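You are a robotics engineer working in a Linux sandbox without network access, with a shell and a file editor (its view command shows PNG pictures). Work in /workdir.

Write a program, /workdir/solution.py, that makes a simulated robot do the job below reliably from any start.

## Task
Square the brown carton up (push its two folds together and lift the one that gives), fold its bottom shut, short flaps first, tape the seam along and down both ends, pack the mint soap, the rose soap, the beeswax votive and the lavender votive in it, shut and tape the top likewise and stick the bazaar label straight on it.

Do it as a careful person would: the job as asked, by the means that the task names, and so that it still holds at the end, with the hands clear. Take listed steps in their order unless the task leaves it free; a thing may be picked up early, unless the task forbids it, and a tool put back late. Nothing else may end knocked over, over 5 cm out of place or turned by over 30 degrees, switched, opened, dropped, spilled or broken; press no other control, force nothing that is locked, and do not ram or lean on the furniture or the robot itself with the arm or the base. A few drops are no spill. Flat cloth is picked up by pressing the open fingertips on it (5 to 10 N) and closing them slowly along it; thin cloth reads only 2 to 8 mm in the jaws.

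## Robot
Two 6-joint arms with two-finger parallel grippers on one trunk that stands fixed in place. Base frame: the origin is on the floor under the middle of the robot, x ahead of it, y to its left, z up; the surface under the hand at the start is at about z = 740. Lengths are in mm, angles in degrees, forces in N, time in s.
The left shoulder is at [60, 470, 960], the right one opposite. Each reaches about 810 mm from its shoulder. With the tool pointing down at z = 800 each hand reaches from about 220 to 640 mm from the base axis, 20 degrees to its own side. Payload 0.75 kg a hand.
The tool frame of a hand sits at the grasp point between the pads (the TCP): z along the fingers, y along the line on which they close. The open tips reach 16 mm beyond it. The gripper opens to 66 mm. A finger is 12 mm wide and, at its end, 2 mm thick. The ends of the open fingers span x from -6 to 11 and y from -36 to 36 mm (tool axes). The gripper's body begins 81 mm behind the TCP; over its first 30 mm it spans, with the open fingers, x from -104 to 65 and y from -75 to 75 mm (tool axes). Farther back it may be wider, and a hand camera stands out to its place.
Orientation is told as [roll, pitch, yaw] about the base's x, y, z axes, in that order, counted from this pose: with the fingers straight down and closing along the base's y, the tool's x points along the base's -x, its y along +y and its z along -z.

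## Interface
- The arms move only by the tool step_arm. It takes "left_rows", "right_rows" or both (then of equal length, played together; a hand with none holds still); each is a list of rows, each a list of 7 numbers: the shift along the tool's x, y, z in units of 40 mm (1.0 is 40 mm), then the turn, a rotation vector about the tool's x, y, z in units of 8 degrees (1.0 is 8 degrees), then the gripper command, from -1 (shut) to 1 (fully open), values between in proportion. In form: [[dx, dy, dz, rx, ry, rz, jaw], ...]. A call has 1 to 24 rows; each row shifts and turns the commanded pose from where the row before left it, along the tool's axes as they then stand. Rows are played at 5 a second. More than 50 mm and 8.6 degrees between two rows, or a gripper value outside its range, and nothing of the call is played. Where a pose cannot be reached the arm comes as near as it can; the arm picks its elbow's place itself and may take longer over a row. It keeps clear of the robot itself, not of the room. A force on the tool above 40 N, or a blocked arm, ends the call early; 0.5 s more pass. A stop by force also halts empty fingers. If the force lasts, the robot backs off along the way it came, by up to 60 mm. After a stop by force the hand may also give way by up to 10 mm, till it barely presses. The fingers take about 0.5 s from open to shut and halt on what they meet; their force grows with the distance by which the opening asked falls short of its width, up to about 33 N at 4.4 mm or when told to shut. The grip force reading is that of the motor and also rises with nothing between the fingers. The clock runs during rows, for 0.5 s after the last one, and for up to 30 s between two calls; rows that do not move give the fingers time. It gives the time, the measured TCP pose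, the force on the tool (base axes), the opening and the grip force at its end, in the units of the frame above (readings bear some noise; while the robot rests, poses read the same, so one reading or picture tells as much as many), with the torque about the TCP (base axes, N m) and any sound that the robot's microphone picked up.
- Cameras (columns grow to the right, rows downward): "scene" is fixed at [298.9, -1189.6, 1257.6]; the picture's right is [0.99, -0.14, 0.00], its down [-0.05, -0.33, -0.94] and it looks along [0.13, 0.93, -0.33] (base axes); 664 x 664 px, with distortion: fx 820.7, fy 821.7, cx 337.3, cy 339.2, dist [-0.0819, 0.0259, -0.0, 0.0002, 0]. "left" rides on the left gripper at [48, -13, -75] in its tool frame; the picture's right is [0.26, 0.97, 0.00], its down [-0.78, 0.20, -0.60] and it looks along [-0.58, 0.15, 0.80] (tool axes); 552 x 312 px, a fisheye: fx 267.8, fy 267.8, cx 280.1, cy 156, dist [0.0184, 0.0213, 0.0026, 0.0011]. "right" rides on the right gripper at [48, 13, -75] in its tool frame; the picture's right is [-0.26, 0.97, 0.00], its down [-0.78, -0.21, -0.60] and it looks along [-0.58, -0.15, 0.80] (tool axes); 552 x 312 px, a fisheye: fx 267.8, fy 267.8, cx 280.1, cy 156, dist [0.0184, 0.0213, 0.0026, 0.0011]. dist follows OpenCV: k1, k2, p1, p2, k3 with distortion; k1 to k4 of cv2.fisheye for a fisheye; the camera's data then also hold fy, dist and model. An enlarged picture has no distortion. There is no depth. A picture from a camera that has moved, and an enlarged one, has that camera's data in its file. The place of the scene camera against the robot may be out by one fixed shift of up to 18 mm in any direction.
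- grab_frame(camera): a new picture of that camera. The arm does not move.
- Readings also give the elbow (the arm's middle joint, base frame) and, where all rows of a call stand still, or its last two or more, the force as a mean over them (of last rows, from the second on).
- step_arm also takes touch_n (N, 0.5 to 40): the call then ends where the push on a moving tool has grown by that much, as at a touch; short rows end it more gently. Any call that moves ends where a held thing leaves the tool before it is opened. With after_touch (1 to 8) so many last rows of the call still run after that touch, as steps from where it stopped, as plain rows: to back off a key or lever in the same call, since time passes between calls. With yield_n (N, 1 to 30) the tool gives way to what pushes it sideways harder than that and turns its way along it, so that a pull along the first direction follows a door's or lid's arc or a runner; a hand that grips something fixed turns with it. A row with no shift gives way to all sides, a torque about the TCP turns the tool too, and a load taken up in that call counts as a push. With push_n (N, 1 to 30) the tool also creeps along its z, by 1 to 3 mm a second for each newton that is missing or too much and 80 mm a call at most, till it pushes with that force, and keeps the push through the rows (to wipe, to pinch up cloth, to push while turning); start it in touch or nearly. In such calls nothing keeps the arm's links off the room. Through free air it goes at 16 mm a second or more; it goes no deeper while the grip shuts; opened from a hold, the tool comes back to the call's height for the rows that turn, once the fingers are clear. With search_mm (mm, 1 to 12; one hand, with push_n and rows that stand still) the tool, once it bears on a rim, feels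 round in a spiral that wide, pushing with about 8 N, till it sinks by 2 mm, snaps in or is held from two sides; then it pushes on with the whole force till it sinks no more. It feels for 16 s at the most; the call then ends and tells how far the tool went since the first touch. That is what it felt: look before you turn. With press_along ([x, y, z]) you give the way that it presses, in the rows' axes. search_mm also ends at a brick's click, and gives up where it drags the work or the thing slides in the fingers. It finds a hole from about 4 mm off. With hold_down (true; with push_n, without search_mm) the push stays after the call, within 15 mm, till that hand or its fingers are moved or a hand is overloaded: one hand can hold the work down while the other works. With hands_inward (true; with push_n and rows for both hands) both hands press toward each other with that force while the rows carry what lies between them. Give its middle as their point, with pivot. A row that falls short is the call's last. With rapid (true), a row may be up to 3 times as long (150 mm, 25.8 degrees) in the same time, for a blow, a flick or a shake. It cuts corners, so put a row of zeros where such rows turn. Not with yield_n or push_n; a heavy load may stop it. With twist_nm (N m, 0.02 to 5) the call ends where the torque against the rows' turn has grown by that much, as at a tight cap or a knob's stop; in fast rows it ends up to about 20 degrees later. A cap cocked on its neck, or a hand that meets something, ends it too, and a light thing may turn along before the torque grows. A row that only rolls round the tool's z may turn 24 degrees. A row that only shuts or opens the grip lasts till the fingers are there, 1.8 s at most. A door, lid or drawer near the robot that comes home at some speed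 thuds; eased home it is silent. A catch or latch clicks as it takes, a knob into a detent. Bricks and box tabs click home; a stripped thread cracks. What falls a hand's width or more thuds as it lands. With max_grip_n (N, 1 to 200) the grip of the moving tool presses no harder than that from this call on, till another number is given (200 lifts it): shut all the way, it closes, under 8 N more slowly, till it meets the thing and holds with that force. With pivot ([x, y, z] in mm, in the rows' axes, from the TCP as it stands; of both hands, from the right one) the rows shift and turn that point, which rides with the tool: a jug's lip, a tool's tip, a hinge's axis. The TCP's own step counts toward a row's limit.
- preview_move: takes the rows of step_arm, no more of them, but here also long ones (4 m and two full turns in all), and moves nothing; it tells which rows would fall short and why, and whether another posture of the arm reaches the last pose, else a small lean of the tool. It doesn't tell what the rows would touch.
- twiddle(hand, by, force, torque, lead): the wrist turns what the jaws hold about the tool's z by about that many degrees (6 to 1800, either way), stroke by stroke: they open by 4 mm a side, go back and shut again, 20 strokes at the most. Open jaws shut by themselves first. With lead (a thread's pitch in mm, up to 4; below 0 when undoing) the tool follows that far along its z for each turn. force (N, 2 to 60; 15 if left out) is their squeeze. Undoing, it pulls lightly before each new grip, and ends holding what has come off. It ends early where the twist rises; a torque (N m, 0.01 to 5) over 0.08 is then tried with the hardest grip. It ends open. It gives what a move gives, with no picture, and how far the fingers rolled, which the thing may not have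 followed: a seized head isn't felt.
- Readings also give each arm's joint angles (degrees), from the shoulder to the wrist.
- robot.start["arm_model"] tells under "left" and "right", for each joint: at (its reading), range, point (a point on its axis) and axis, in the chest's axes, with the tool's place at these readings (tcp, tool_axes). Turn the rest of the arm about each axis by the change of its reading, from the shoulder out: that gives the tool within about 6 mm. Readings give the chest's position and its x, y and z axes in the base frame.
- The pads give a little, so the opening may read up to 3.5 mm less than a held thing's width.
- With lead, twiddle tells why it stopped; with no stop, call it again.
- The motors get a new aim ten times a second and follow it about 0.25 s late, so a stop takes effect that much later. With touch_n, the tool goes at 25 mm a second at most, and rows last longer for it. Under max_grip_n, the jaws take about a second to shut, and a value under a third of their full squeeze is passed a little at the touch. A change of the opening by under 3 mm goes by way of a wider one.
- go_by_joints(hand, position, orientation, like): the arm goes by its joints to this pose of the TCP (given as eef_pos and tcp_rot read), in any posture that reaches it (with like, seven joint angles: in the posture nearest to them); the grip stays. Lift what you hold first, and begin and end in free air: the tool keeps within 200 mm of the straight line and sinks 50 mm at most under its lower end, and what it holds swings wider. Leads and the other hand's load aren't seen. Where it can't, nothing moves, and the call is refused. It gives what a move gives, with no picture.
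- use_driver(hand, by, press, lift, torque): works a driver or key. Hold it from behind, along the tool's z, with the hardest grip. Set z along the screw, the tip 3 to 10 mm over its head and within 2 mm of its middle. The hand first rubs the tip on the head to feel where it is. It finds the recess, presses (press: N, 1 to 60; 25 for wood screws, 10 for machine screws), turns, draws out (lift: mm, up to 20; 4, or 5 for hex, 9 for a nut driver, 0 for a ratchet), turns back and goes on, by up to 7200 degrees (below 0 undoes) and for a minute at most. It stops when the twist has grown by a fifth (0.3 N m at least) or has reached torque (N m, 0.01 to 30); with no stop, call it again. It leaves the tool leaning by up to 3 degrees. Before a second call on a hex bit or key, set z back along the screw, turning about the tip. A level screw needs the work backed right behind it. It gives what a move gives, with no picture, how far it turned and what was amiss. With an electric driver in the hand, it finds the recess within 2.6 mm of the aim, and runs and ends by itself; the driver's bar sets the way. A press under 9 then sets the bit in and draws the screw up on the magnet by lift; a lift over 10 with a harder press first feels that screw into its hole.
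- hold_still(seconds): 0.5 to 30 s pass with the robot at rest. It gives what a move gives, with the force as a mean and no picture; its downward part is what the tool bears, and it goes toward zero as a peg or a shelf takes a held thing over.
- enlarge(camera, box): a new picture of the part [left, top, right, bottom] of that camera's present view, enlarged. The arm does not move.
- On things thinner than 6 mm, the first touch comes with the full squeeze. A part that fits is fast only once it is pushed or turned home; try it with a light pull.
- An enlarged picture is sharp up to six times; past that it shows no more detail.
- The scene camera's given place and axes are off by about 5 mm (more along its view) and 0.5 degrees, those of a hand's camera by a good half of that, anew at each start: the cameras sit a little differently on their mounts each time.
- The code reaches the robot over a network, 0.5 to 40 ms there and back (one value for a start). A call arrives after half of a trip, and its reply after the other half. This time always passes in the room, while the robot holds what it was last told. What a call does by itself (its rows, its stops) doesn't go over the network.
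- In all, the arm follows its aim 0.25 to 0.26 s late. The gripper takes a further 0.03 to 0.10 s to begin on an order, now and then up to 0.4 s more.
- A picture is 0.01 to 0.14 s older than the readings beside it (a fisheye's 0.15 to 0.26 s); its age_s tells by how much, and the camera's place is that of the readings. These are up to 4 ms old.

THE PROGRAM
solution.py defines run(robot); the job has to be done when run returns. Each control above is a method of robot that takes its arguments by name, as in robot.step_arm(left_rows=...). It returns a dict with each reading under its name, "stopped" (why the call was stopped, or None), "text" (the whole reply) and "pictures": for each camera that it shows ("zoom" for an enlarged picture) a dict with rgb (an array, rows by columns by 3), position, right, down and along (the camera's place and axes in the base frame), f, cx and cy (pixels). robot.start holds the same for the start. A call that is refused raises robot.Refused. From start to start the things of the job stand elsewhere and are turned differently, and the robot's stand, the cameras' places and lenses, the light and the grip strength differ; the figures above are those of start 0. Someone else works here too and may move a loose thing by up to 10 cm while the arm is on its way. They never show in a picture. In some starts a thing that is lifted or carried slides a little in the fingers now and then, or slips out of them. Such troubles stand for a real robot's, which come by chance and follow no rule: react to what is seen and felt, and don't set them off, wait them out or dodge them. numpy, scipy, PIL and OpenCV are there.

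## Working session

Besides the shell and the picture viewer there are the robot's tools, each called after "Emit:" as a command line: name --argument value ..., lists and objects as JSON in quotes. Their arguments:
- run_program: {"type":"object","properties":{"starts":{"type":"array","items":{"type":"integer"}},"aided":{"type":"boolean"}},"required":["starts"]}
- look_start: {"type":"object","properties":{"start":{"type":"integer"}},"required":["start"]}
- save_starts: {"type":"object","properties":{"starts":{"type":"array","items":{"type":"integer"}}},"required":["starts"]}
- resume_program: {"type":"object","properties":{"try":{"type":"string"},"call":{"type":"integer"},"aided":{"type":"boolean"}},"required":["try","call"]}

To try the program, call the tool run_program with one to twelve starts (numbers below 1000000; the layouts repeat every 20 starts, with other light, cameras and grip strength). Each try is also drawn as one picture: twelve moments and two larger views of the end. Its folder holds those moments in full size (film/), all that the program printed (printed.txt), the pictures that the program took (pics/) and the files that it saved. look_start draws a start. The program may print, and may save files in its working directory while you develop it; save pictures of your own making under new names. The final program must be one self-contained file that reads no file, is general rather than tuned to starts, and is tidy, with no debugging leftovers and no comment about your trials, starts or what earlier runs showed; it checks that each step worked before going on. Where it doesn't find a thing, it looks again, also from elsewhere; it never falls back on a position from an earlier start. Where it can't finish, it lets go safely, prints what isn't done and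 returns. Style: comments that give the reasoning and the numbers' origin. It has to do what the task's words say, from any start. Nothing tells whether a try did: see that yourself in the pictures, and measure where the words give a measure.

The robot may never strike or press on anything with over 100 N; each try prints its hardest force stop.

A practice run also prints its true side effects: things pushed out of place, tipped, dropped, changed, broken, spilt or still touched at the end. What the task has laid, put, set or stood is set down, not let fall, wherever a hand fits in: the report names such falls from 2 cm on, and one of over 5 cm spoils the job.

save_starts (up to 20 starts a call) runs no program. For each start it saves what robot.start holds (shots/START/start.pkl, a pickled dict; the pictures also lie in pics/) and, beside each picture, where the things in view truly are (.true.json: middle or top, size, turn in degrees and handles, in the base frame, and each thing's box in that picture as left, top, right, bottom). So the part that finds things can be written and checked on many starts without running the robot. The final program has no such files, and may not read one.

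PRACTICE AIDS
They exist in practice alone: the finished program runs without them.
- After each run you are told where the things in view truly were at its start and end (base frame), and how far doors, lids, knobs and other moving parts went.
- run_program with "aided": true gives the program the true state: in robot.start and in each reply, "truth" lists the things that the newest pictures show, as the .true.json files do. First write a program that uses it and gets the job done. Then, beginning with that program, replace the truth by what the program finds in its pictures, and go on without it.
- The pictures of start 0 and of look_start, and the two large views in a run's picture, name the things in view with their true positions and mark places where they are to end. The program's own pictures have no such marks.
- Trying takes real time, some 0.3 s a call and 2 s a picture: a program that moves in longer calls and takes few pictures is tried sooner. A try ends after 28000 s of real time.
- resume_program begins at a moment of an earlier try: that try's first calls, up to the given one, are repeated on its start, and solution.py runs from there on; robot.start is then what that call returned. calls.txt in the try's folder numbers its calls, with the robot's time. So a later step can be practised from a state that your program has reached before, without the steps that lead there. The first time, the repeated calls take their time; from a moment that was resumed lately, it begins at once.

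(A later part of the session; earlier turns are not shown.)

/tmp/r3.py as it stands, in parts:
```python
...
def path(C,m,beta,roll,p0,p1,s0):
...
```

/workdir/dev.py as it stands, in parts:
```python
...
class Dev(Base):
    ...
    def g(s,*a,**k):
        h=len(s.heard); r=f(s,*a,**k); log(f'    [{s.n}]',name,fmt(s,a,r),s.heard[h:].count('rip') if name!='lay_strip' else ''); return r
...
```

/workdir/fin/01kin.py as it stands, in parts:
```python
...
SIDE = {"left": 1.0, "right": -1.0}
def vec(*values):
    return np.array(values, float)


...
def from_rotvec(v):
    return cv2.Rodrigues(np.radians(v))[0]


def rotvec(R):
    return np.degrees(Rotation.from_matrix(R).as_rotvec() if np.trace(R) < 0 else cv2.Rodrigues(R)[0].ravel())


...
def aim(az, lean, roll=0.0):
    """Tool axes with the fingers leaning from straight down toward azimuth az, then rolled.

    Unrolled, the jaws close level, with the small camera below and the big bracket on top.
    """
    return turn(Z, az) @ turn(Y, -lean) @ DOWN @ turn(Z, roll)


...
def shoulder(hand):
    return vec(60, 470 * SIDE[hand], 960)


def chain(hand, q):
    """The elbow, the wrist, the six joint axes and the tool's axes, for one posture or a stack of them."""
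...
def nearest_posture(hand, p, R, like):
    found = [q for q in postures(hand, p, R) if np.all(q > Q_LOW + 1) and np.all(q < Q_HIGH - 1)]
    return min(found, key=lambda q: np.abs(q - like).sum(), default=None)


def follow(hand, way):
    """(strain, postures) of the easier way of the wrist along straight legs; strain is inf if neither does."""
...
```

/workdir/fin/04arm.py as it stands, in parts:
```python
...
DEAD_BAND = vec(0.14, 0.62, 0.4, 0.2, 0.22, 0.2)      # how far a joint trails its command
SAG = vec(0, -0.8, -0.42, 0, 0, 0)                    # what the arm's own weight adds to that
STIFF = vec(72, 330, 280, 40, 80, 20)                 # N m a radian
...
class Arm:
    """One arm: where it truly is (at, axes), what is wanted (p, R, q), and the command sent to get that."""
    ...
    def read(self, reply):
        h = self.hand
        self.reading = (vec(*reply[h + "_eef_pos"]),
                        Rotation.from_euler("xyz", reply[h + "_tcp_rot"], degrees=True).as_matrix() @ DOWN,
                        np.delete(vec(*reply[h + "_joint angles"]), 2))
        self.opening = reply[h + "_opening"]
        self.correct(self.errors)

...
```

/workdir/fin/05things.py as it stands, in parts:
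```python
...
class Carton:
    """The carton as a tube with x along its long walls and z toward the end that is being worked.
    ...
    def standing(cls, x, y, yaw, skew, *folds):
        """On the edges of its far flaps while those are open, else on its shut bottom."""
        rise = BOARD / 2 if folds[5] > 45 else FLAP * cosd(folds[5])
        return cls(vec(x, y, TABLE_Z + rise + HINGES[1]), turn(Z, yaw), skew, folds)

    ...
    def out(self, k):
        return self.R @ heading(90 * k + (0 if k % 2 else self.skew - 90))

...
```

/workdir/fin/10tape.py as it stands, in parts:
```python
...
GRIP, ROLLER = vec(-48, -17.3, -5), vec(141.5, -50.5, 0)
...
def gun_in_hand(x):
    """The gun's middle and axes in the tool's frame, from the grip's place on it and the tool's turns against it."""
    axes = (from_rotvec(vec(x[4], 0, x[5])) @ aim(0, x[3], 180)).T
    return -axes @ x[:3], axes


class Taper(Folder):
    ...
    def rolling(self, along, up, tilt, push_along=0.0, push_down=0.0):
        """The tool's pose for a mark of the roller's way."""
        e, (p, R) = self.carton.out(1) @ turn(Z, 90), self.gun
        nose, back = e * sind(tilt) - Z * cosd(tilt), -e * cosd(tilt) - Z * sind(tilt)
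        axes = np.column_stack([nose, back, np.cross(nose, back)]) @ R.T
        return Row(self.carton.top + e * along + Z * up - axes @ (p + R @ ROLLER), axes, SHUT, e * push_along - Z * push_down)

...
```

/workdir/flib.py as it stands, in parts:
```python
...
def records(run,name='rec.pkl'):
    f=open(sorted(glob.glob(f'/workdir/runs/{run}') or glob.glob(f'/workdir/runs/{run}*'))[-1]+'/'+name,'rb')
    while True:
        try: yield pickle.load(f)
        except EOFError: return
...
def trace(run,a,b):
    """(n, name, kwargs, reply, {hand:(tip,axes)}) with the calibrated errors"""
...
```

View /workdir/pics/a.png

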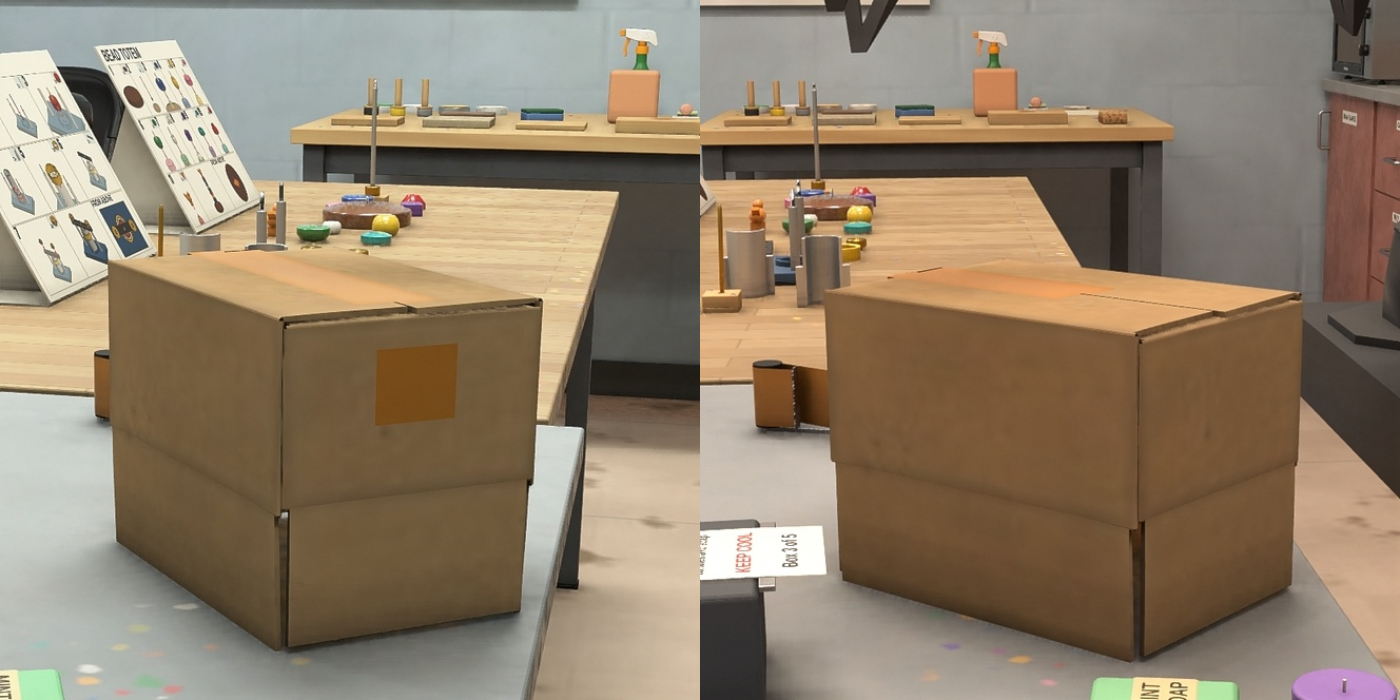

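```bash
cd /workdir; cat > /tmp/a1.py <<'E'
import sys; sys.path.insert(0,'/workdir')
from flib import *
import base64,zlib
def ck(path):
    d,room,arms=pickle.loads(zlib.decompress(base64.b64decode(open(path).read()))); return {k:v[1] for k,v in d.items()}
run,a,b=sys.argv[1],int(sys.argv[2]),int(sys.argv[3])
c=Carton.standing(*map(float,sys.argv[4:7]),88,*[0]*8) if len(sys.argv)<9 else Carton.standing(*map(float,sys.argv[4:7]),88,*[90]*8)
p,R=ck(sys.argv[7])['gun']; print('grip',-R.T@p, rotvec((aim(0,0,180)@R).T))
for n,name,k,r,o in trace(run,a,b):
    tip,ax=o['right']; ro=(tip-ax[:,2]*16+ax@(p+R@ROLLER)-c.top)@c.R; g=c.R.T@ax@R
    print(n,len(k.get('right_rows',[])),'roller',ro.round(),'tilt %.0f'%np.degrees(np.arctan2(g[0,0],-g[2,0])),'axle',np.degrees(g[[0,2],2]).round(),'o',r['right_opening'],'F',(vec(*r['right_wrist_force'])@c.R).round(),r.get('heard') or '')
E
python3 /tmp/a1.py 079_start12 227 258 412 -194 130 runs/079_start12/ck_286_4.txt;  python3 /tmp/a1.py 079_start9 310 341 394 -200 138 runs/079_start9/ck_369_4.txt; cat runs/078_start9/log.txt | cut -c1-160
python3 - <<'E'
from flib import *
class F(Taper):
    def __init__(s): s.gun=gun_in_hand(vec(-43.5,-17.3,-5.9,50,.5,0))
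f=F()
for top in (0,90):
  for x,y,yaw in (400,-195,133),(430,-195,133),(415,-175,127),(385,-215,139),(445,-175,138):
    f.carton=Carton.standing(x,y,yaw,88,*[top]*8); out=[]
    for s in (0,50,100,115):
        ok=[t for t in range(10,-70,-5) if follow('right',[f.rolling(s,5,t)])[0]<0.7]
        out.append((s,max(ok,default=None),min(ok,default=None)))
    print(top,x,y,yaw,out)
E
```

```text
grip [-46.9 -17.3  -7.2] [  0.2 -51.5   0.2]
227 2 roller [-107.   -2.  -52.] tilt 14 axle [-5. -1.] o 23.0 F [-9. -4. -9.] 
228 8 roller [-104.   -1.  -11.] tilt 10 axle [-6. -1.] o 23.4 F [-10.  -3.  -9.] rip
229 1 roller [-104.   -3.   -5.] tilt 8 axle [-7. -1.] o 23.4 F [-14. -11.  -1.] rip
230 1 roller [-103.   -2.    1.] tilt 8 axle [-6. -1.] o 23.4 F [ -9.   1. -10.] 
231 1 roller [-103.   -2.    4.] tilt 8 axle [-6. -1.] o 23.4 F [ -7.   0. -10.] 
232 1 roller [-103.   -2.    7.] tilt 8 axle [-6. -1.] o 23.4 F [-11.  -6.  -5.] 
233 1 roller [-97.  -6.  14.] tilt 9 axle [-6. -1.] o 23.4 F [-5. -2. -6.] rip
234 1 roller [-63. -10.  23.] tilt 12 axle [-5. -1.] o 21.6 F [ 2. -4. -6.] 
235 10 roller [-93.  -3.  15.] tilt 6 axle [ 2. -1.] o 21.6 F [-3. -5.  3.] 
236 17 roller [ 7. -3. 15.] tilt -14 axle [ 0. -1.] o 21.6 F [-1.  5.  1.] rip, rip, rip
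237 0 roller [ 7. -4. 15.] tilt -14 axle [ 0. -1.] o 21.6 F [-1.  3.  2.] 
238 0 roller [ 7. -4. 15.] tilt -14 axle [ 0. -1.] o 21.6 F [-2.  3.  3.] 
239 24 roller [93.  4.  9.] tilt -55 axle [-0.  1.] o 22.0 F [-9.  7.  0.] rip, rip, rip, rip
240 3 roller [103.   3.   8.] tilt -60 axle [-0.  1.] o 22.0 F [-10.   7.   0.] 
241 0 roller [104.   3.   8.] tilt -60 axle [-0.  1.] o 22.0 F [-9.  8. -1.] 
242 1 roller [113.   4.   8.] tilt -60 axle [-0.  1.] o 22.0 F [-11.   7.  -0.] 
243 1 roller [115.   3.   8.] tilt -60 axle [0. 1.] o 22.0 F [-10.   7.  -0.] 
244 1 roller [120.   3.   8.] tilt -60 axle [0. 1.] o 22.0 F [-11.   8.  -1.] 
245 1 roller [135.   7.  -3.] tilt -58 axle [0. 0.] o 21.7 F [-10.   9.  -6.] 
246 5 roller [131.   5. -19.] tilt -59 axle [ 1. -1.] o 21.9 F [ 0. -1. -1.] 
247 2 roller [130.   6. -19.] tilt -59 axle [ 2. -1.] o 22.0 F [-7.  8. -5.] 
248 2 roller [129.   5. -18.] tilt -59 axle [ 2. -1.] o 22.0 F [-7.  9. -3.] 
249 2 roller [128.   5. -18.] tilt -59 axle [ 3. -1.] o 22.0 F [-8.  8. -4.] 
250 2 roller [127.   5. -17.] tilt -59 axle [ 3. -1.] o 22.2 F [-7.  9. -6.] 
251 2 roller [126.   5. -17.] tilt -59 axle [ 3. -1.] o 22.2 F [-4.  6. -4.] snap, rip
252 2 roller [123.   4. -17.] tilt -58 axle [ 4. -2.] o 22.1 F [ 3.  2. -3.] 
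253 2 roller [121.   4. -18.] tilt -58 axle [ 4. -2.] o 22.4 F [ 1.  3. -3.] 
254 2 roller [119.   3. -18.] tilt -58 axle [ 5. -2.] o 22.6 F [ 7. -1. -1.] 
255 2 roller [118.   3. -19.] tilt -58 axle [ 5. -2.] o 23.1 F [ 2.  3. -3.] 
256 2 roller [116.   3. -19.] tilt -58 axle [ 5. -2.] o 23.1 F [ 3.  2. -4.] 
257 11 roller [115.   3. -63.] tilt -58 axle [ 6. -2.] o 23.2 F [ 8. -0.  0.] rip
258 22 roller [151.   4.  63.] tilt -38 axle [1. 0.] o 22.6 F [ 13. -14.   1.] snap
grip [-45.7 -16.4  -6.3] [ -0.3 -51.7  -1. ]
310 2 roller [-106.   -6.  -50.] tilt 14 axle [-5. -1.] o 23.9 F [-11.  -6.  -7.] 
311 8 roller [-100.   -7.   -7.] tilt 11 axle [-6. -1.] o 24.7 F [ -8.  -3. -10.] rip, rip
312 1 roller [-99.  -8.  -2.] tilt 9 axle [-6. -1.] o 24.7 F [-15. -11.  -2.] 
313 1 roller [-99.  -7.  -0.] tilt 9 axle [-6. -1.] o 24.7 F [ -7.  -2. -10.] 
314 1 roller [-99.  -7.   4.] tilt 9 axle [-6. -1.] o 24.7 F [-6.  0. -9.] 
315 1 roller [-98.  -8.   8.] tilt 9 axle [-6. -1.] o 24.7 F [-6. -0. -8.] 
316 1 roller [-95. -10.  13.] tilt 10 axle [-6. -1.] o 24.7 F [-6. -1. -6.] rip
317 1 roller [-93. -10.  16.] tilt 10 axle [-6. -1.] o 24.7 F [-4.  1. -6.] 
318 1 roller [-68. -14.  23.] tilt 12 axle [-6. -1.] o 21.9 F [ 1. -0. -4.] 
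319 11 roller [-94.  -1.  14.] tilt 6 axle [ 1. -1.] o 21.9 F [-7. -7.  7.] 
320 17 roller [ 8. -0. 15.] tilt -14 axle [-0. -1.] o 21.9 F [-1. -7.  6.] rip, rip, rip
321 0 roller [ 8.  0. 15.] tilt -14 axle [ 0. -1.] o 21.9 F [-2. -7.  5.] 
322 0 roller [ 8. -0. 15.] tilt -14 axle [ 0. -1.] o 21.9 F [-1. -6.  6.] 
323 24 roller [92.  6.  7.] tilt -54 axle [-1.  1.] o 22.3 F [-6.  5.  1.] 
324 3 roller [102.   7.   7.] tilt -59 axle [-1.  1.] o 22.3 F [-7.  6.  0.] 
325 0 roller [102.   6.   6.] tilt -59 axle [-1.  1.] o 22.3 F [-6.  5.  1.] 
326 1 roller [111.   7.   6.] tilt -59 axle [-0.  1.] o 22.4 F [-8.  7. -0.] 
327 1 roller [115.   7.   6.] tilt -59 axle [-0.  1.] o 22.4 F [-7.  6.  0.] 
328 1 roller [118.   8.   6.] tilt -59 axle [0. 1.] o 22.4 F [-7.  6.  0.] 
329 1 roller [131.  10.  -1.] tilt -58 axle [0. 1.] o 21.8 F [-8.  7. -6.] snap
330 5 roller [128.   9. -18.] tilt -58 axle [ 1. -0.] o 22.0 F [-1.  0. -1.] 
331 2 roller [127.   8. -18.] tilt -58 axle [ 2. -0.] o 22.0 F [-7.  6. -4.] 
332 2 roller [126.   8. -18.] tilt -58 axle [ 2. -0.] o 21.8 F [-4.  6. -4.] 
333 2 roller [125.   8. -18.] tilt -58 axle [ 3. -1.] o 21.8 F [-6.  6. -5.] 
334 2 roller [123.   9. -18.] tilt -58 axle [ 3. -1.] o 22.3 F [-2.  4. -2.] 
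335 2 roller [121.   9. -17.] tilt -58 axle [ 4. -1.] o 22.3 F [-2.  4. -3.] 
336 2 roller [117.  10. -17.] tilt -58 axle [ 4. -1.] o 23.2 F [-2.  4. -2.] 
337 2 roller [116.  10. -17.] tilt -58 axle [ 5. -1.] o 23.3 F [ 3.  1. -3.] 
338 2 roller [115.   9. -18.] tilt -58 axle [ 5. -1.] o 23.3 F [ 2.  2. -2.] 
339 2 roller [115.   9. -19.] tilt -58 axle [ 5. -1.] o 23.3 F [ 6.  1. -2.] 
340 2 roller [113.   9. -19.] tilt -58 axle [ 5. -2.] o 23.7 F [ 3.  3. -3.] 
341 11 roller [111.  11. -65.] tilt -58 axle [ 6. -1.] o 24.1 F [7. 0. 0.] 
   [160] right run the tape gun over the carton: gap 107 worth 20 az 66 lean 42
    [166] roll [-145.  -52.   15.] -> [-142.    0.  -51.] o 21.7 
    [170] roll [-122.  -52.   15.    3.] -> [-125.    1.  -57.] o 22.2 
    [171] roll [-122.  -52.   15.    4.] -> [-123.    1.  -57.] o 22.2 
    [172] roll [-122.  -52.   15.    6.] -> [-120.    1.  -56.] o 22.0 
    [173] roll [-122.  -52.   15.    7.] -> [-116.   -0.  -56.] o 22.8 
    [174] roll [-122.  -52.   15.    8.] -> [-112.   -2.  -56.] o 23.0 
    [175] roll [-122.  -52.   15.    9.] -> [-110.   -3.  -55.] o 23.0 
    [176] roll [-122.  -52.   15.   10.] -> [-110.   -3.  -56.] o 23.0 
    [177] roll [-122.  -52.   15.   12.] -> [-108.   -4.  -56.] o 23.4 
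    [178] roll [-122.  -52.   15.   13.] -> [-100.   -6.  -55.] o 24.7 
    [179] roll [-122.  -10.   12.   13.] -> [-97.  -7. -13.] o 25.0 rip
    [180] roll [-122.   -6.   10.   13.] -> [-96.  -8.  -8.] o 25.0 rip
    [181] roll [-122.   -3.   10.   13.] -> [-96.  -6.  -5.] o 25.0 
    [182] roll [-122.    0.   10.   13.] -> [-96.  -7.  -0.] o 25.0 
    [183] roll [-122.    3.   10.   13.] -> [-96.  -7.   0.] o 25.0 
    [184] roll [-122.    6.   10.   13.] -> [-95.  -8.   9.] o 25.0 
    [185] roll [-122.    9.   10.   13.] -> [-92. -10.  14.] o 25.0 rip
    [186] roll [-122.   12.   10.   13.] -> [-91. -10.  16.] o 25.0 
    [187] roll [-122.   15.   10.   13.] -> [-71. -13.  23.] o 21.9 
    [188] roll [-96   5   5   0   4] -> [-95.  -2.  14.] o 22.0 
    [189] roll [  0   5 -15   1   4] -> [ 1. -1. 15.] o 22.0 rip, rip, rip
    [194] roll [100   6 -60   1   2] -> [99. -2. 12.] o 22.0 rip, rip, rip, rip
    [196] roll [108   6 -60   1   2] -> [107.  -2.  11.] o 22.0 rip
    [197] roll [112   6 -60   1   2] -> [110.  -2.  11.] o 22.0 
    [198] roll [116   6 -60   1   2] -> [116.  -2.  11.] o 22.0 
    [199] roll [120   6 -60   1   2] -> [122.  -1.  10.] o 21.9 
    [200] roll [124   6 -60   1   2] -> [131.  -0.  -0.] o 21.8 
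    [201] roll [124  -8 -62] -> [130.  -0. -11.] o 21.8 
    [202] roll [122.  -8. -62.  -3.] -> [125.  -1. -14.] o 22.2 
    [203] roll [122.  -8. -62.  -4.] -> [122.  -2. -14.] o 22.4 
    [204] roll [122.  -8. -62.  -6.] -> [119.  -2. -15.] o 22.9 
    [205] roll [122.  -8. -62.  -7.] -> [117.  -2. -15.] o 23.4 rip
    [206] roll [122.  -8. -62.  -8.] -> [117.  -2. -15.] o 23.4 
    [207] roll [122.  -8. -62.  -9.] -> [116.  -2. -16.] o 23.4 
    [208] roll [122.  -8. -62. -10.] -> [114.  -2. -15.] o 23.9 
    [209] roll [122. -52. -62. -10.] -> [108.   0. -57.] o 24.9 rip
    [210] roll [140  70 -40] -> [144.  -0.  68.] o 24.3 snap
whole True
   [211] right lay the tape gun down: gap 51 worth 18 az 24 lean 42
   [235] see [ 433. -181.  137.   88.   90.   84.   90.   84.] 0.7 176
0 400 -195 133 [(0, 10, -65), (50, 10, -65), (100, 10, -65), (115, 10, -65)]
0 430 -195 133 [(0, 10, -65), (50, 10, -65), (100, 10, -65), (115, 10, -65)]
0 415 -175 127 [(0, 10, -65), (50, 10, -65), (100, 10, -65), (115, 10, -65)]
0 385 -215 139 [(0, 10, -65), (50, 10, -65), (100, 10, -65), (115, 10, -65)]
0 445 -175 138 [(0, 10, -65), (50, 10, -65), (100, 10, -65), (115, 10, -65)]
90 400 -195 133 [(0, 10, -65), (50, 10, -65), (100, 10, -65), (115, 10, -65)]
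90 430 -195 133 [(0, 10, -65), (50, 10, -65), (100, 10, -65), (115, 10, -65)]
90 415 -175 127 [(0, 10, -65), (50, 10, -65), (100, 10, -65), (115, 10, -65)]
90 385 -215 139 [(0, 10, -65), (50, 10, -65), (100, 10, -65), (115, 10, -65)]
90 445 -175 138 [(0, 10, -65), (50, 10, -65), (100, 10, -65), (115, 10, -65)]
```

```bash
cd /workdir; cat > /tmp/w.py <<'E'
import sys; sys.path.insert(0,'/workdir')
from flib import *
import base64,zlib
def ck(path):
    d,room,arms=pickle.loads(zlib.decompress(base64.b64decode(open(path).read()))); return {k:v[1] for k,v in d.items()},{h:{k:v[1] for k,v in a.items()} for h,a in arms.items()}
np.set_printoptions(precision=2)
A=[];B=[];I=[]
for run,c0,c1,calls in (('079_start12',136,'286_4',list(range(205,218))+[246]+list(range(258,266))),('079_start9',168,'369_4',list(range(290,302))+[330]+list(range(342,349)))):
    d,arms=ck(f'runs/{run}/ck_{c0}_3.txt'); p,R=arms['right']['sent']; gp,gR=ck(f'runs/{run}/ck_{c1}.txt')[0]['gun']; last=None; lead=np.zeros(6)
    for n,name,k,r in records(run):
        if n<=c0 or name!='step_arm': continue
        qs=[]
        for row in k.get('right_rows',[]):
            p,R=p+R@vec(*row[:3])*40,R@from_rotvec(vec(*row[3:6])*8)
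            q=nearest_posture('right',p,R,np.delete(vec(*r['right_joint angles']),2)); 
            if q is not None:
                if last is not None: lead=np.clip(lead+(q-last)/DEAD_BAND,-1,1)
                last=q
        if n in calls and r['right_opening']<25 and k.get('right_rows'):
            a=Arm('right',r); q=a.reading[2]; err=last-q-SAG-lead*DEAD_BAND
            elbow,wrist,axes,Rt=chain('right',q); o=np.array([shoulder('right')]*2+[elbow]+[wrist]*3); G=a.reading[1]@gR; mid=a.reading[0]+a.reading[1]@gp
            col=lambda v:np.degrees(np.cross(axes,v)@Z/1000/STIFF)
            M=np.column_stack([col(mid-o),col(np.tile(G[:,0],(6,1))),col(np.tile(G[:,1],(6,1)))]); A.append(M);B.append(err);I.append((run,n))
A=np.array(A);B=np.array(B)
x=np.linalg.lstsq(A.reshape(-1,3),B.ravel(),rcond=None)[0]; print('W',x[0],'com',x[1:]/x[0])
for i,a,b in zip(I,A,B): print(i,b,a@x)
for j in range(6): print(j,np.polyfit((A@x)[:,j]+1e-9*np.arange(len(A)),B[:,j],1),np.std(B[:,j]-(A@x)[:,j]))
E
python3 /tmp/w.py
```

```text
W 4.95939672636238 com [40.05 31.9 ]
('079_start12', 206) [ 0.32 -0.41  0.04 -1.23 -0.54  1.52] [ 0.   -0.37 -0.24  0.26  0.75  0.43]
('079_start12', 207) [ 0.22 -0.58 -0.61 -3.28  0.09  4.08] [ 0.   -0.37 -0.32  0.47  0.6   0.48]
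('079_start12', 209) [ 0.19 -0.38 -0.92  0.33  0.06  1.28] [ 0.   -0.44 -0.4   0.81 -0.19  0.18]
('079_start12', 210) [-0.05 -0.1  -1.19  0.34  0.01  0.44] [ 0.   -0.45 -0.4   0.49 -0.3  -0.25]
('079_start12', 211) [-0.05  0.1  -1.21  0.44  0.11  0.14] [ 0.   -0.46 -0.41  0.49 -0.32 -0.28]
('079_start12', 212) [-0.05 -0.1  -1.01  0.84  0.06 -0.02] [ 0.   -0.46 -0.41  0.51 -0.31 -0.27]
('079_start12', 213) [-0.05 -0.1  -0.91  0.74  0.06  0.13] [ 0.   -0.46 -0.41  0.54 -0.31 -0.27]
('079_start12', 215) [-0.2  -0.42 -1.47  0.65  0.56  0.32] [ 0.   -0.46 -0.4   0.5  -0.26 -0.27]
('079_start12', 216) [-0.   -0.32 -1.57  0.35  0.46  0.52] [ 0.   -0.46 -0.4   0.52 -0.26 -0.26]
('079_start12', 217) [ 0.1  -0.73 -1.25  0.35  0.11  0.46] [ 0.   -0.46 -0.4   0.52 -0.25 -0.26]
('079_start12', 246) [-0.51 -0.3  -0.97 -1.26  0.26 -1.95] [ 0.   -0.37 -0.21 -1.71  0.29 -0.99]
('079_start12', 258) [-0.32 -0.64 -1.12 -0.67 -0.08 -1.32] [ 0.   -0.37 -0.27 -1.56 -0.05 -0.9 ]
('079_start12', 260) [ 0.3  -0.82 -0.29  0.89 -0.61  0.97] [ 0.   -0.48 -0.5   1.23 -0.4   0.93]
('079_start12', 261) [ 0.43  0.02 -0.39  1.55  0.19 -0.81] [ 0.   -0.39 -0.34  0.51  0.58  0.49]
('079_start12', 262) [ 0.03 -0.03 -0.49 -1.08  0.22  1.99] [ 0.   -0.38 -0.33  0.47  0.6   0.47]
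('079_start12', 263) [ 0.03 -0.13 -0.59 -2.18  0.22  2.99] [ 0.   -0.38 -0.33  0.47  0.61  0.48]
('079_start12', 264) [ 0.03 -0.13 -0.59  0.12  0.42  0.69] [ 0.   -0.38 -0.33  0.47  0.59  0.47]
('079_start12', 265) [ 0.33  0.   -0.01 -0.28 -0.21  1.92] [ 0.   -0.38 -0.26  0.29  0.75  0.45]
('079_start9', 292) [ 0.17 -0.28  0.22  0.25  0.5   0.63] [ 0.   -0.3  -0.15  0.63  0.69  0.46]
('079_start9', 293) [ 0.17 -0.72 -0.15  0.71  0.38  0.74] [ 0.   -0.3  -0.2   0.92  0.53  0.45]
('079_start9', 295) [-0.22 -1.02 -0.59  1.2  -0.14  0.61] [ 0.   -0.4  -0.33  0.9  -0.06  0.19]
('079_start9', 296) [-0.54 -0.19 -1.53  1.23  0.47  0.24] [ 0.   -0.45 -0.36  0.6  -0.18 -0.16]
('079_start9', 297) [-0.44 -0.2  -1.53  1.23  0.27  0.55] [ 0.   -0.45 -0.36  0.59 -0.19 -0.17]
('079_start9', 298) [-0.34 -0.3  -1.33  1.26  0.37  0.15] [ 0.   -0.45 -0.36  0.63 -0.19 -0.16]
('079_start9', 300) [-0.31 -1.06 -1.18  0.98  0.77  0.33] [ 0.   -0.45 -0.36  0.61 -0.14 -0.17]
('079_start9', 301) [-0.31 -1.22 -1.28  0.98  0.47  0.33] [ 0.   -0.44 -0.36  0.61 -0.14 -0.17]
('079_start9', 330) [-0.29 -0.57 -0.48 -1.41  0.43 -1.46] [ 0.   -0.31 -0.19 -1.63  0.41 -0.97]
('079_start9', 342) [-0.04 -1.12 -0.7  -1.1   0.07 -1.33] [ 0.   -0.31 -0.26 -1.57  0.03 -0.87]
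('079_start9', 344) [-0.22 -0.47 -0.71  1.05  0.21  1.18] [ 0.   -0.39 -0.43  0.96 -0.39  0.66]
('079_start9', 345) [ 0.2  -0.39 -0.53 -0.1   0.94  1.28] [ 0.   -0.31 -0.22  0.95  0.52  0.48]
('079_start9', 346) [ 0.12 -0.32 -0.44  0.93  0.79  0.59] [ 0.   -0.3  -0.2   0.92  0.53  0.44]
('079_start9', 347) [ 0.12 -0.52 -0.38  0.23  0.78  1.39] [ 0.   -0.3  -0.2   0.91  0.54  0.45]
('079_start9', 348) [ 0.12 -0.52 -0.38  0.38  0.56  1.21] [ 0.   -0.3  -0.2   0.92  0.54  0.45]
0 [-5395211.52        0.06] 0.2518015060450186
1 [-0.61 -0.66] 0.3509349173889472
2 [3.17 0.23] 0.4362383051077696
3 [ 0.71 -0.13] 0.9677105236211025
4 [0.15 0.23] 0.485235211150352
5 [1.77 0.52] 0.8812296081840129
```

```bash
cd /workdir; cat > /tmp/a2.py <<'E'
import sys; sys.path.insert(0,'/workdir')
from flib import *
run,a,b=sys.argv[1],int(sys.argv[2]),int(sys.argv[3])
c=Carton.standing(*map(float,sys.argv[4:7]),88,*[0]*8) if len(sys.argv)<8 else Carton.standing(*map(float,sys.argv[4:7]),88,*[90]*8)
for n,name,k,r,o in trace(run,a,b):
    print(n,len(k.get('left_rows',[])),len(k.get('right_rows',[])),*[f"{h[0]} {((o[h][0]-c.top)@c.R).round()} o{r[h+'_opening']:.0f} F{(vec(*r[h+'_wrist_force'])@c.R).round()}" for h in SIDE],r.get('heard') or '')
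E
python3 /tmp/a2.py 079_start12 304 328 402 -198 133 1; python3 /tmp/a2.py 079_start5 198 216 400 -196 133
```

```text
304 0 24 l [ 373. -239.  235.] o66 F[-2. -1. -2.] r [-124.  232.  182.] o66 F[ 3.  4. -3.] 
305 0 4 l [ 373. -239.  235.] o66 F[-2. -1. -1.] r [-118.  238.  191.] o66 F[ 2.  3. -5.] 
306 22 0 l [ 33. -50. 104.] o0 F[14. -5. -0.] r [-118.  238.  192.] o66 F[ 2.  2. -3.] 
307 1 0 l [ 30. -52. 110.] o0 F[14. -4. -0.] r [-119.  238.  192.] o66 F[ 2.  2. -3.] 
308 1 0 l [ 29. -56. 111.] o0 F[16. -4. -2.] r [-119.  238.  192.] o66 F[ 2.  1. -2.] 
309 1 0 l [ 29. -56. 107.] o0 F[-5.  2.  3.] r [-119.  238.  192.] o66 F[ 1.  2. -3.] 
310 0 9 l [ 29. -56. 106.] o0 F[ 7. -2.  1.] r [ 27.  59. 110.] o66 F[ 1.  7. -1.] 
311 0 1 l [ 29. -56. 106.] o0 F[ 8. -2. -0.] r [ 25.  55. 108.] o66 F[ 1.  8. -1.] 
312 0 1 l [ 29. -56. 106.] o0 F[ 8. -2. -0.] r [ 18.  55. 108.] o66 F[ 0.  9. -2.] 
313 0 1 l [ 29. -56. 106.] o0 F[ 8. -2.  0.] r [ 19.  55. 109.] o66 F[ 1.  7. -3.] 
314 5 5 l [ 28. -56.  55.] o0 F[-1.  1.  4.] r [18. 53. 54.] o66 F[-0. -1.  4.] 
315 2 2 l [ 30. -61.  48.] o0 F[-18.   7.  -2.] r [20. 69. 53.] o66 F[  1. -11.  -2.] 
316 2 2 l [ 32. -71.  46.] o0 F[-15.   9.  -4.] r [20. 78. 54.] o66 F[  2. -13.  -1.] 
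317 2 2 l [ 32. -80.  44.] o0 F[-19.  10.  -4.] r [20. 84. 54.] o66 F[  2. -13.  -4.] 
318 2 2 l [ 30. -98.  50.] o0 F[-13.   9.   1.] r [17. 98. 53.] o66 F[  1. -13.   2.] 
319 2 2 l [  29. -148.   39.] o0 F[-9.  2. -2.] r [ 16. 114.  44.] o66 F[-0. -5. -0.] 
320 2 2 l [  28. -129.   24.] o0 F[13. -3.  1.] r [ 17. 120.  36.] o66 F[-0. -2.  5.] 
321 3 3 l [ 27. -93.  42.] o0 F[13. -3. -0.] r [ 15. 104.  45.] o66 F[ 0.  7. -1.] 
322 2 2 l [ 27. -74.  53.] o0 F[13. -4.  0.] r [16. 85. 53.] o66 F[ 1.  8. -1.] 
323 2 2 l [ 28. -69.  56.] o0 F[12. -5.  0.] r [16. 68. 58.] o66 F[-0.  8. -1.] 
324 5 5 l [ 30. -66. 100.] o0 F[-3.  1. -5.] r [ 17.  68. 109.] o66 F[-0. -1. -4.] 
325 22 0 l [ 368. -238.  235.] o0 F[-9. -2.  2.] r [ 17.  67. 111.] o66 F[-1. -4. -4.] 
326 1 0 l [ 369. -238.  235.] o66 F[-8. -2.  3.] r [ 17.  67. 111.] o66 F[ 1. -2. -4.] 
328 0 24 l [ 370. -238.  235.] o66 F[-6. -3.  2.] r [-14.  89. 200.] o66 F[ 1. -6.  2.] 
198 1 0 l [  20. -145.   55.] o0 F[16.  2.  0.] r [-126.  236.  118.] o66 F[ 3.  2. -3.] 
199 1 0 l [  20. -145.   54.] o0 F[-7. -1. -2.] r [-126.  236.  118.] o66 F[ 2.  2. -2.] 
200 1 0 l [  20. -145.   55.] o0 F[-15.  -2.  -2.] r [-126.  236.  118.] o66 F[ 2.  2. -3.] 
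201 0 10 l [  20. -145.   55.] o0 F[-12.  -3.  -2.] r [ 19. 146.  93.] o0 F[-3. -5.  3.] 
202 0 1 l [  20. -145.   55.] o0 F[-12.  -3.  -2.] r [ 18. 143.  89.] o0 F[-0.  2.  2.] 
203 7 7 l [  22. -130.  -15.] o0 F[-3. -2.  2.] r [ 17. 131.  56.] o0 F[-2.  1.  5.] 
204 5 5 l [ 21. -83. -22.] o0 F[-17.  -1.  -6.] r [18. 77. 61.] o0 F[ 2.  7. -1.] 
205 1 1 l [ 21. -87. -22.] o0 F[-16.  -4.  -0.] r [18. 65. 59.] o0 F[ 2. 10. -1.] 
206 1 1 l [ 20. -90. -23.] o0 F[-6. -7. -0.] r [19. 54. 58.] o0 F[ 2. 13.  1.] 
207 2 2 l [ 18. -93. -22.] o0 F[-12.  -8.   1.] r [19. 40. 55.] o0 F[ 2. 13.  1.] 
208 2 2 l [ 16. -95. -23.] o0 F[-13. -10.  -1.] r [17. 24. 52.] o0 F[ 1. 16.  2.] 
209 2 2 l [ 18. -83. -22.] o0 F[ 3. -7.  0.] r [17. 11. 46.] o0 F[ 1. 12.  2.] 
210 1 1 l [ 29. -31. -22.] o0 F[ 2. -0. -3.] r [17.  9. 35.] o0 F[-1. -3.  6.] 
211 4 4 l [ 27. -76. -21.] o0 F[ 6.  1. -2.] r [17. 14. 24.] o0 F[-0. -1.  9.] 
212 1 1 l [ 25. -90. -20.] o0 F[ 3.  0. -1.] r [17. 17. 13.] o0 F[-2. -3. 15.] 
213 1 1 l [ 22. -93. -19.] o0 F[-6. -0. -2.] r [15. 20.  1.] o0 F[-1. -5. 14.] 
214 1 1 l [ 22. -84. -19.] o0 F[-14.  -0.  -4.] r [16. 20. -2.] o0 F[ 1. -3. 18.] 
215 7 0 l [  22. -147.   50.] o0 F[-1.  2. -6.] r [16. 20. -2.] o0 F[ 1. -4. 18.] 
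216 21 0 l [168. -38. 150.] o66 F[-0. -1. -6.] r [15. 20. -3.] o0 F[ 1. -4. 18.] 
```

```bash
cd /workdir; python3 /tmp/a2.py 079_start12 180 194 411 -189 129 | cut -c1-120; python3 /tmp/a2.py 079_start9 262 276 397 -197 137 | cut -c1-120; cat dry.py
```

```text
180 22 0 l [  57. -147.   59.] o46 F[4. 0. 3.] r [16. 32.  5.] o0 F[ 1. -2. 20.] 
181 1 0 l [  57. -147.   55.] o46 F[-4. -2.  2.] r [16. 32.  6.] o0 F[ 1. -2. 20.] 
182 1 0 l [  56. -148.   58.] o46 F[13.  4.  1.] r [16. 32.  6.] o0 F[-0. -1. 20.] 
183 5 0 l [ 56. -99.  50.] o46 F[-17.  -4.  -3.] r [16. 32.  6.] o0 F[ 0. -3. 20.] 
184 4 0 l [ 54. -87.  49.] o45 F[-16.  -8.  -4.] r [16. 32.  5.] o0 F[ 1.  1. 21.] 
185 4 0 l [ 57. -13.  51.] o46 F[-3. -1. -0.] r [16. 33.  5.] o0 F[ 0.  1. 20.] 
186 1 0 l [ 58. -10.  49.] o46 F[-10.  -3.   5.] r [16. 33.  5.] o0 F[-0.  1. 22.] 
187 1 0 l [58. -7. 47.] o46 F[-2. -3.  7.] r [16. 33.  5.] o0 F[-0.  0. 21.] 
188 1 0 l [57. -5. 35.] o46 F[-0. -3.  7.] r [16. 33.  5.] o0 F[-1.  2. 22.] 
189 1 0 l [59. -4. 21.] o47 F[-1. -2.  7.] r [16. 33.  5.] o0 F[ 0.  1. 22.] 
190 1 0 l [62. 12.  6.] o46 F[-2. -1.  7.] r [16. 33.  5.] o0 F[-0. -1. 21.] 
191 1 0 l [62.  5.  1.] o46 F[-3.  2. 12.] r [16. 33.  5.] o0 F[ 0.  1. 21.] 
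192 1 0 l [62.  3.  0.] o46 F[ 1.  0. 22.] r [16. 33.  5.] o0 F[ 1.  0. 20.] 
193 0 6 l [61. -0.  1.] o46 F[ 1.  0. 21.] r [13. 32. 59.] o0 F[ 1. -2. -5.] 
194 0 16 l [61. -1.  1.] o46 F[ 2. -0. 20.] r [-180.  -22.  139.] o66 F[ 7. 12. -7.] 
262 21 0 l [  67. -148.   65.] o54 F[-1. -1.  3.] r [15. 11.  6.] o0 F[-1. -2. 28.] 
263 1 0 l [  67. -147.   51.] o54 F[11.  1.  0.] r [15. 11.  6.] o0 F[-1. -2. 27.] 
264 1 0 l [  65. -148.   55.] o54 F[12. -0.  0.] r [15. 11.  6.] o0 F[-1. -2. 27.] 
265 1 0 l [  63. -147.   59.] o54 F[13.  0. -1.] r [15. 11.  6.] o0 F[-1. -2. 27.] 
266 5 0 l [ 62. -98.  59.] o54 F[10. -2.  0.] r [15. 11.  6.] o0 F[-1. -2. 27.] 
267 4 0 l [ 56. -81.  64.] o53 F[13. -6.  1.] r [15. 11.  6.] o0 F[-1.  2. 27.] 
268 4 0 l [ 60. -19.  60.] o55 F[12. -4.  0.] r [15. 11.  6.] o0 F[-2.  3. 29.] 
269 1 0 l [ 61. -14.  57.] o55 F[10. -7.  3.] r [15. 11.  6.] o0 F[-2.  2. 28.] 
270 1 0 l [61. -5. 50.] o55 F[ 7. -6.  6.] r [15. 11.  6.] o0 F[-2.  0. 30.] 
271 1 0 l [61.  2. 41.] o55 F[-3. -2.  6.] r [15. 11.  6.] o0 F[-1.  1. 29.] 
272 1 0 l [63.  7. 28.] o54 F[-5.  1.  8.] r [15. 11.  6.] o0 F[-1. -1. 27.] 
273 1 0 l [63.  1. 14.] o54 F[-1. -0.  7.] r [15. 11.  6.] o0 F[-2.  0. 28.] 
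274 1 0 l [63.  3.  1.] o54 F[-4. -0. 10.] r [15. 11.  6.] o0 F[-0. -1. 27.] 
275 1 0 l [64.  4.  1.] o54 F[-2.  0. 17.] r [15. 11.  6.] o0 F[-2.  0. 26.] 
276 0 6 l [63.  4.  1.] o54 F[-0.  1. 19.] r [15. 14. 60.] o0 F[ 0. -1. -6.] 
"""kinematic dry run of the plans: python3 dry.py layouts..."""
exec(open('/workdir/flib.py').read())
st=pickle.load(open('/workdir/shots/0/start.pkl','rb'))
class M: start=st
LAY=pickle.load(open('/workdir/layouts.pkl','rb'))
class Dry(Job):
    rows=0; out=[]; width=46
    def play(s,rows,may_stop=False,**o):
        for h,some in rows.items():
            a=s.arms[h]; st=a.steps(some); a.played(st,a.encode(st)[1],None); a.at,a.axes,a.joints=a.p,a.R,a.q; a.opening=max(a.jaw,s.width if a.jaw<1 else 0)
        s.rows+=len(some)+2.5
    def look(s,h): return None
    def refit(s,n,v): s.note(n,s.places[n]); return True
    def feel(s,*a,**k): return True
    def fit_carton(s,views,make,guesses,spread): return Fit(guesses[0],1,100,np.zeros(12))
    def see_packed(s,n,p): s.note(n,np.r_[p,FLOOR]); return True
    def push_open(s,l,r,k): s.move('left',*l.way); s.move('right',*r.way,Row(r.way[-1].p+Z*100))
    def take_gun(s): s.width=22; super().take_gun(); s.width=46
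    def see_gun_in_hand(s):
        p,R=s.gun; s.right.load=np.column_stack([p+GUN_BALLS[:,:3]@R.T,GUN_BALLS[:,3]]); return True
    def roll(s,*m,**k):
        r=super().roll(*m,**k); return r+X*20*(m[-1][:2]==(-124,9))-Z*9*(m[-1][:2]==(128,6))
    def begin(s,plan,what):
        if plan and (plan.gap<4 or plan.worth<-5 or V): s.out.append(f'{plan.hand[0]}:{what}:{plan.gap:.0f}/{plan.worth:.0f}')
        if what.startswith('set the') and 'carton wall 0' not in s.room or what.startswith('set') and plan and plan.way[0].p[2]<900: s.out.append('MOVE '+what[8:12])
        return super().begin(plan,what)
def setup(n):
    b=Dry(M); P,b.edges=LAY[n]; b.out=[]
    for k in P: b.note(k,P[k])
    for h in SIDE: a=b.arms[h]; a.q=a.posture(PARK[h].p,PARK[h].R,a.q); a.at,a.axes=a.p,a.R=a.pose(a.q); a.joints=a.q
    return b
V=os.environ.get('V')
if __name__=='__main__':
  for n in map(int,sys.argv[1:]):
    b=setup(n); t0=time.time()
    try:
        for what,step in b.steps()[1:]:
            t=time.time(); step()
            if time.time()-t>25: b.out.append(f'[{what} {time.time()-t:.0f}s]')
    except Trouble as e: b.out.append(f'TROUBLE {what}: {e}')
    print(n,f'{time.time()-t0:.0f}s sim {b.rows/5:.0f}',' | '.join(b.out),flush=True)
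```

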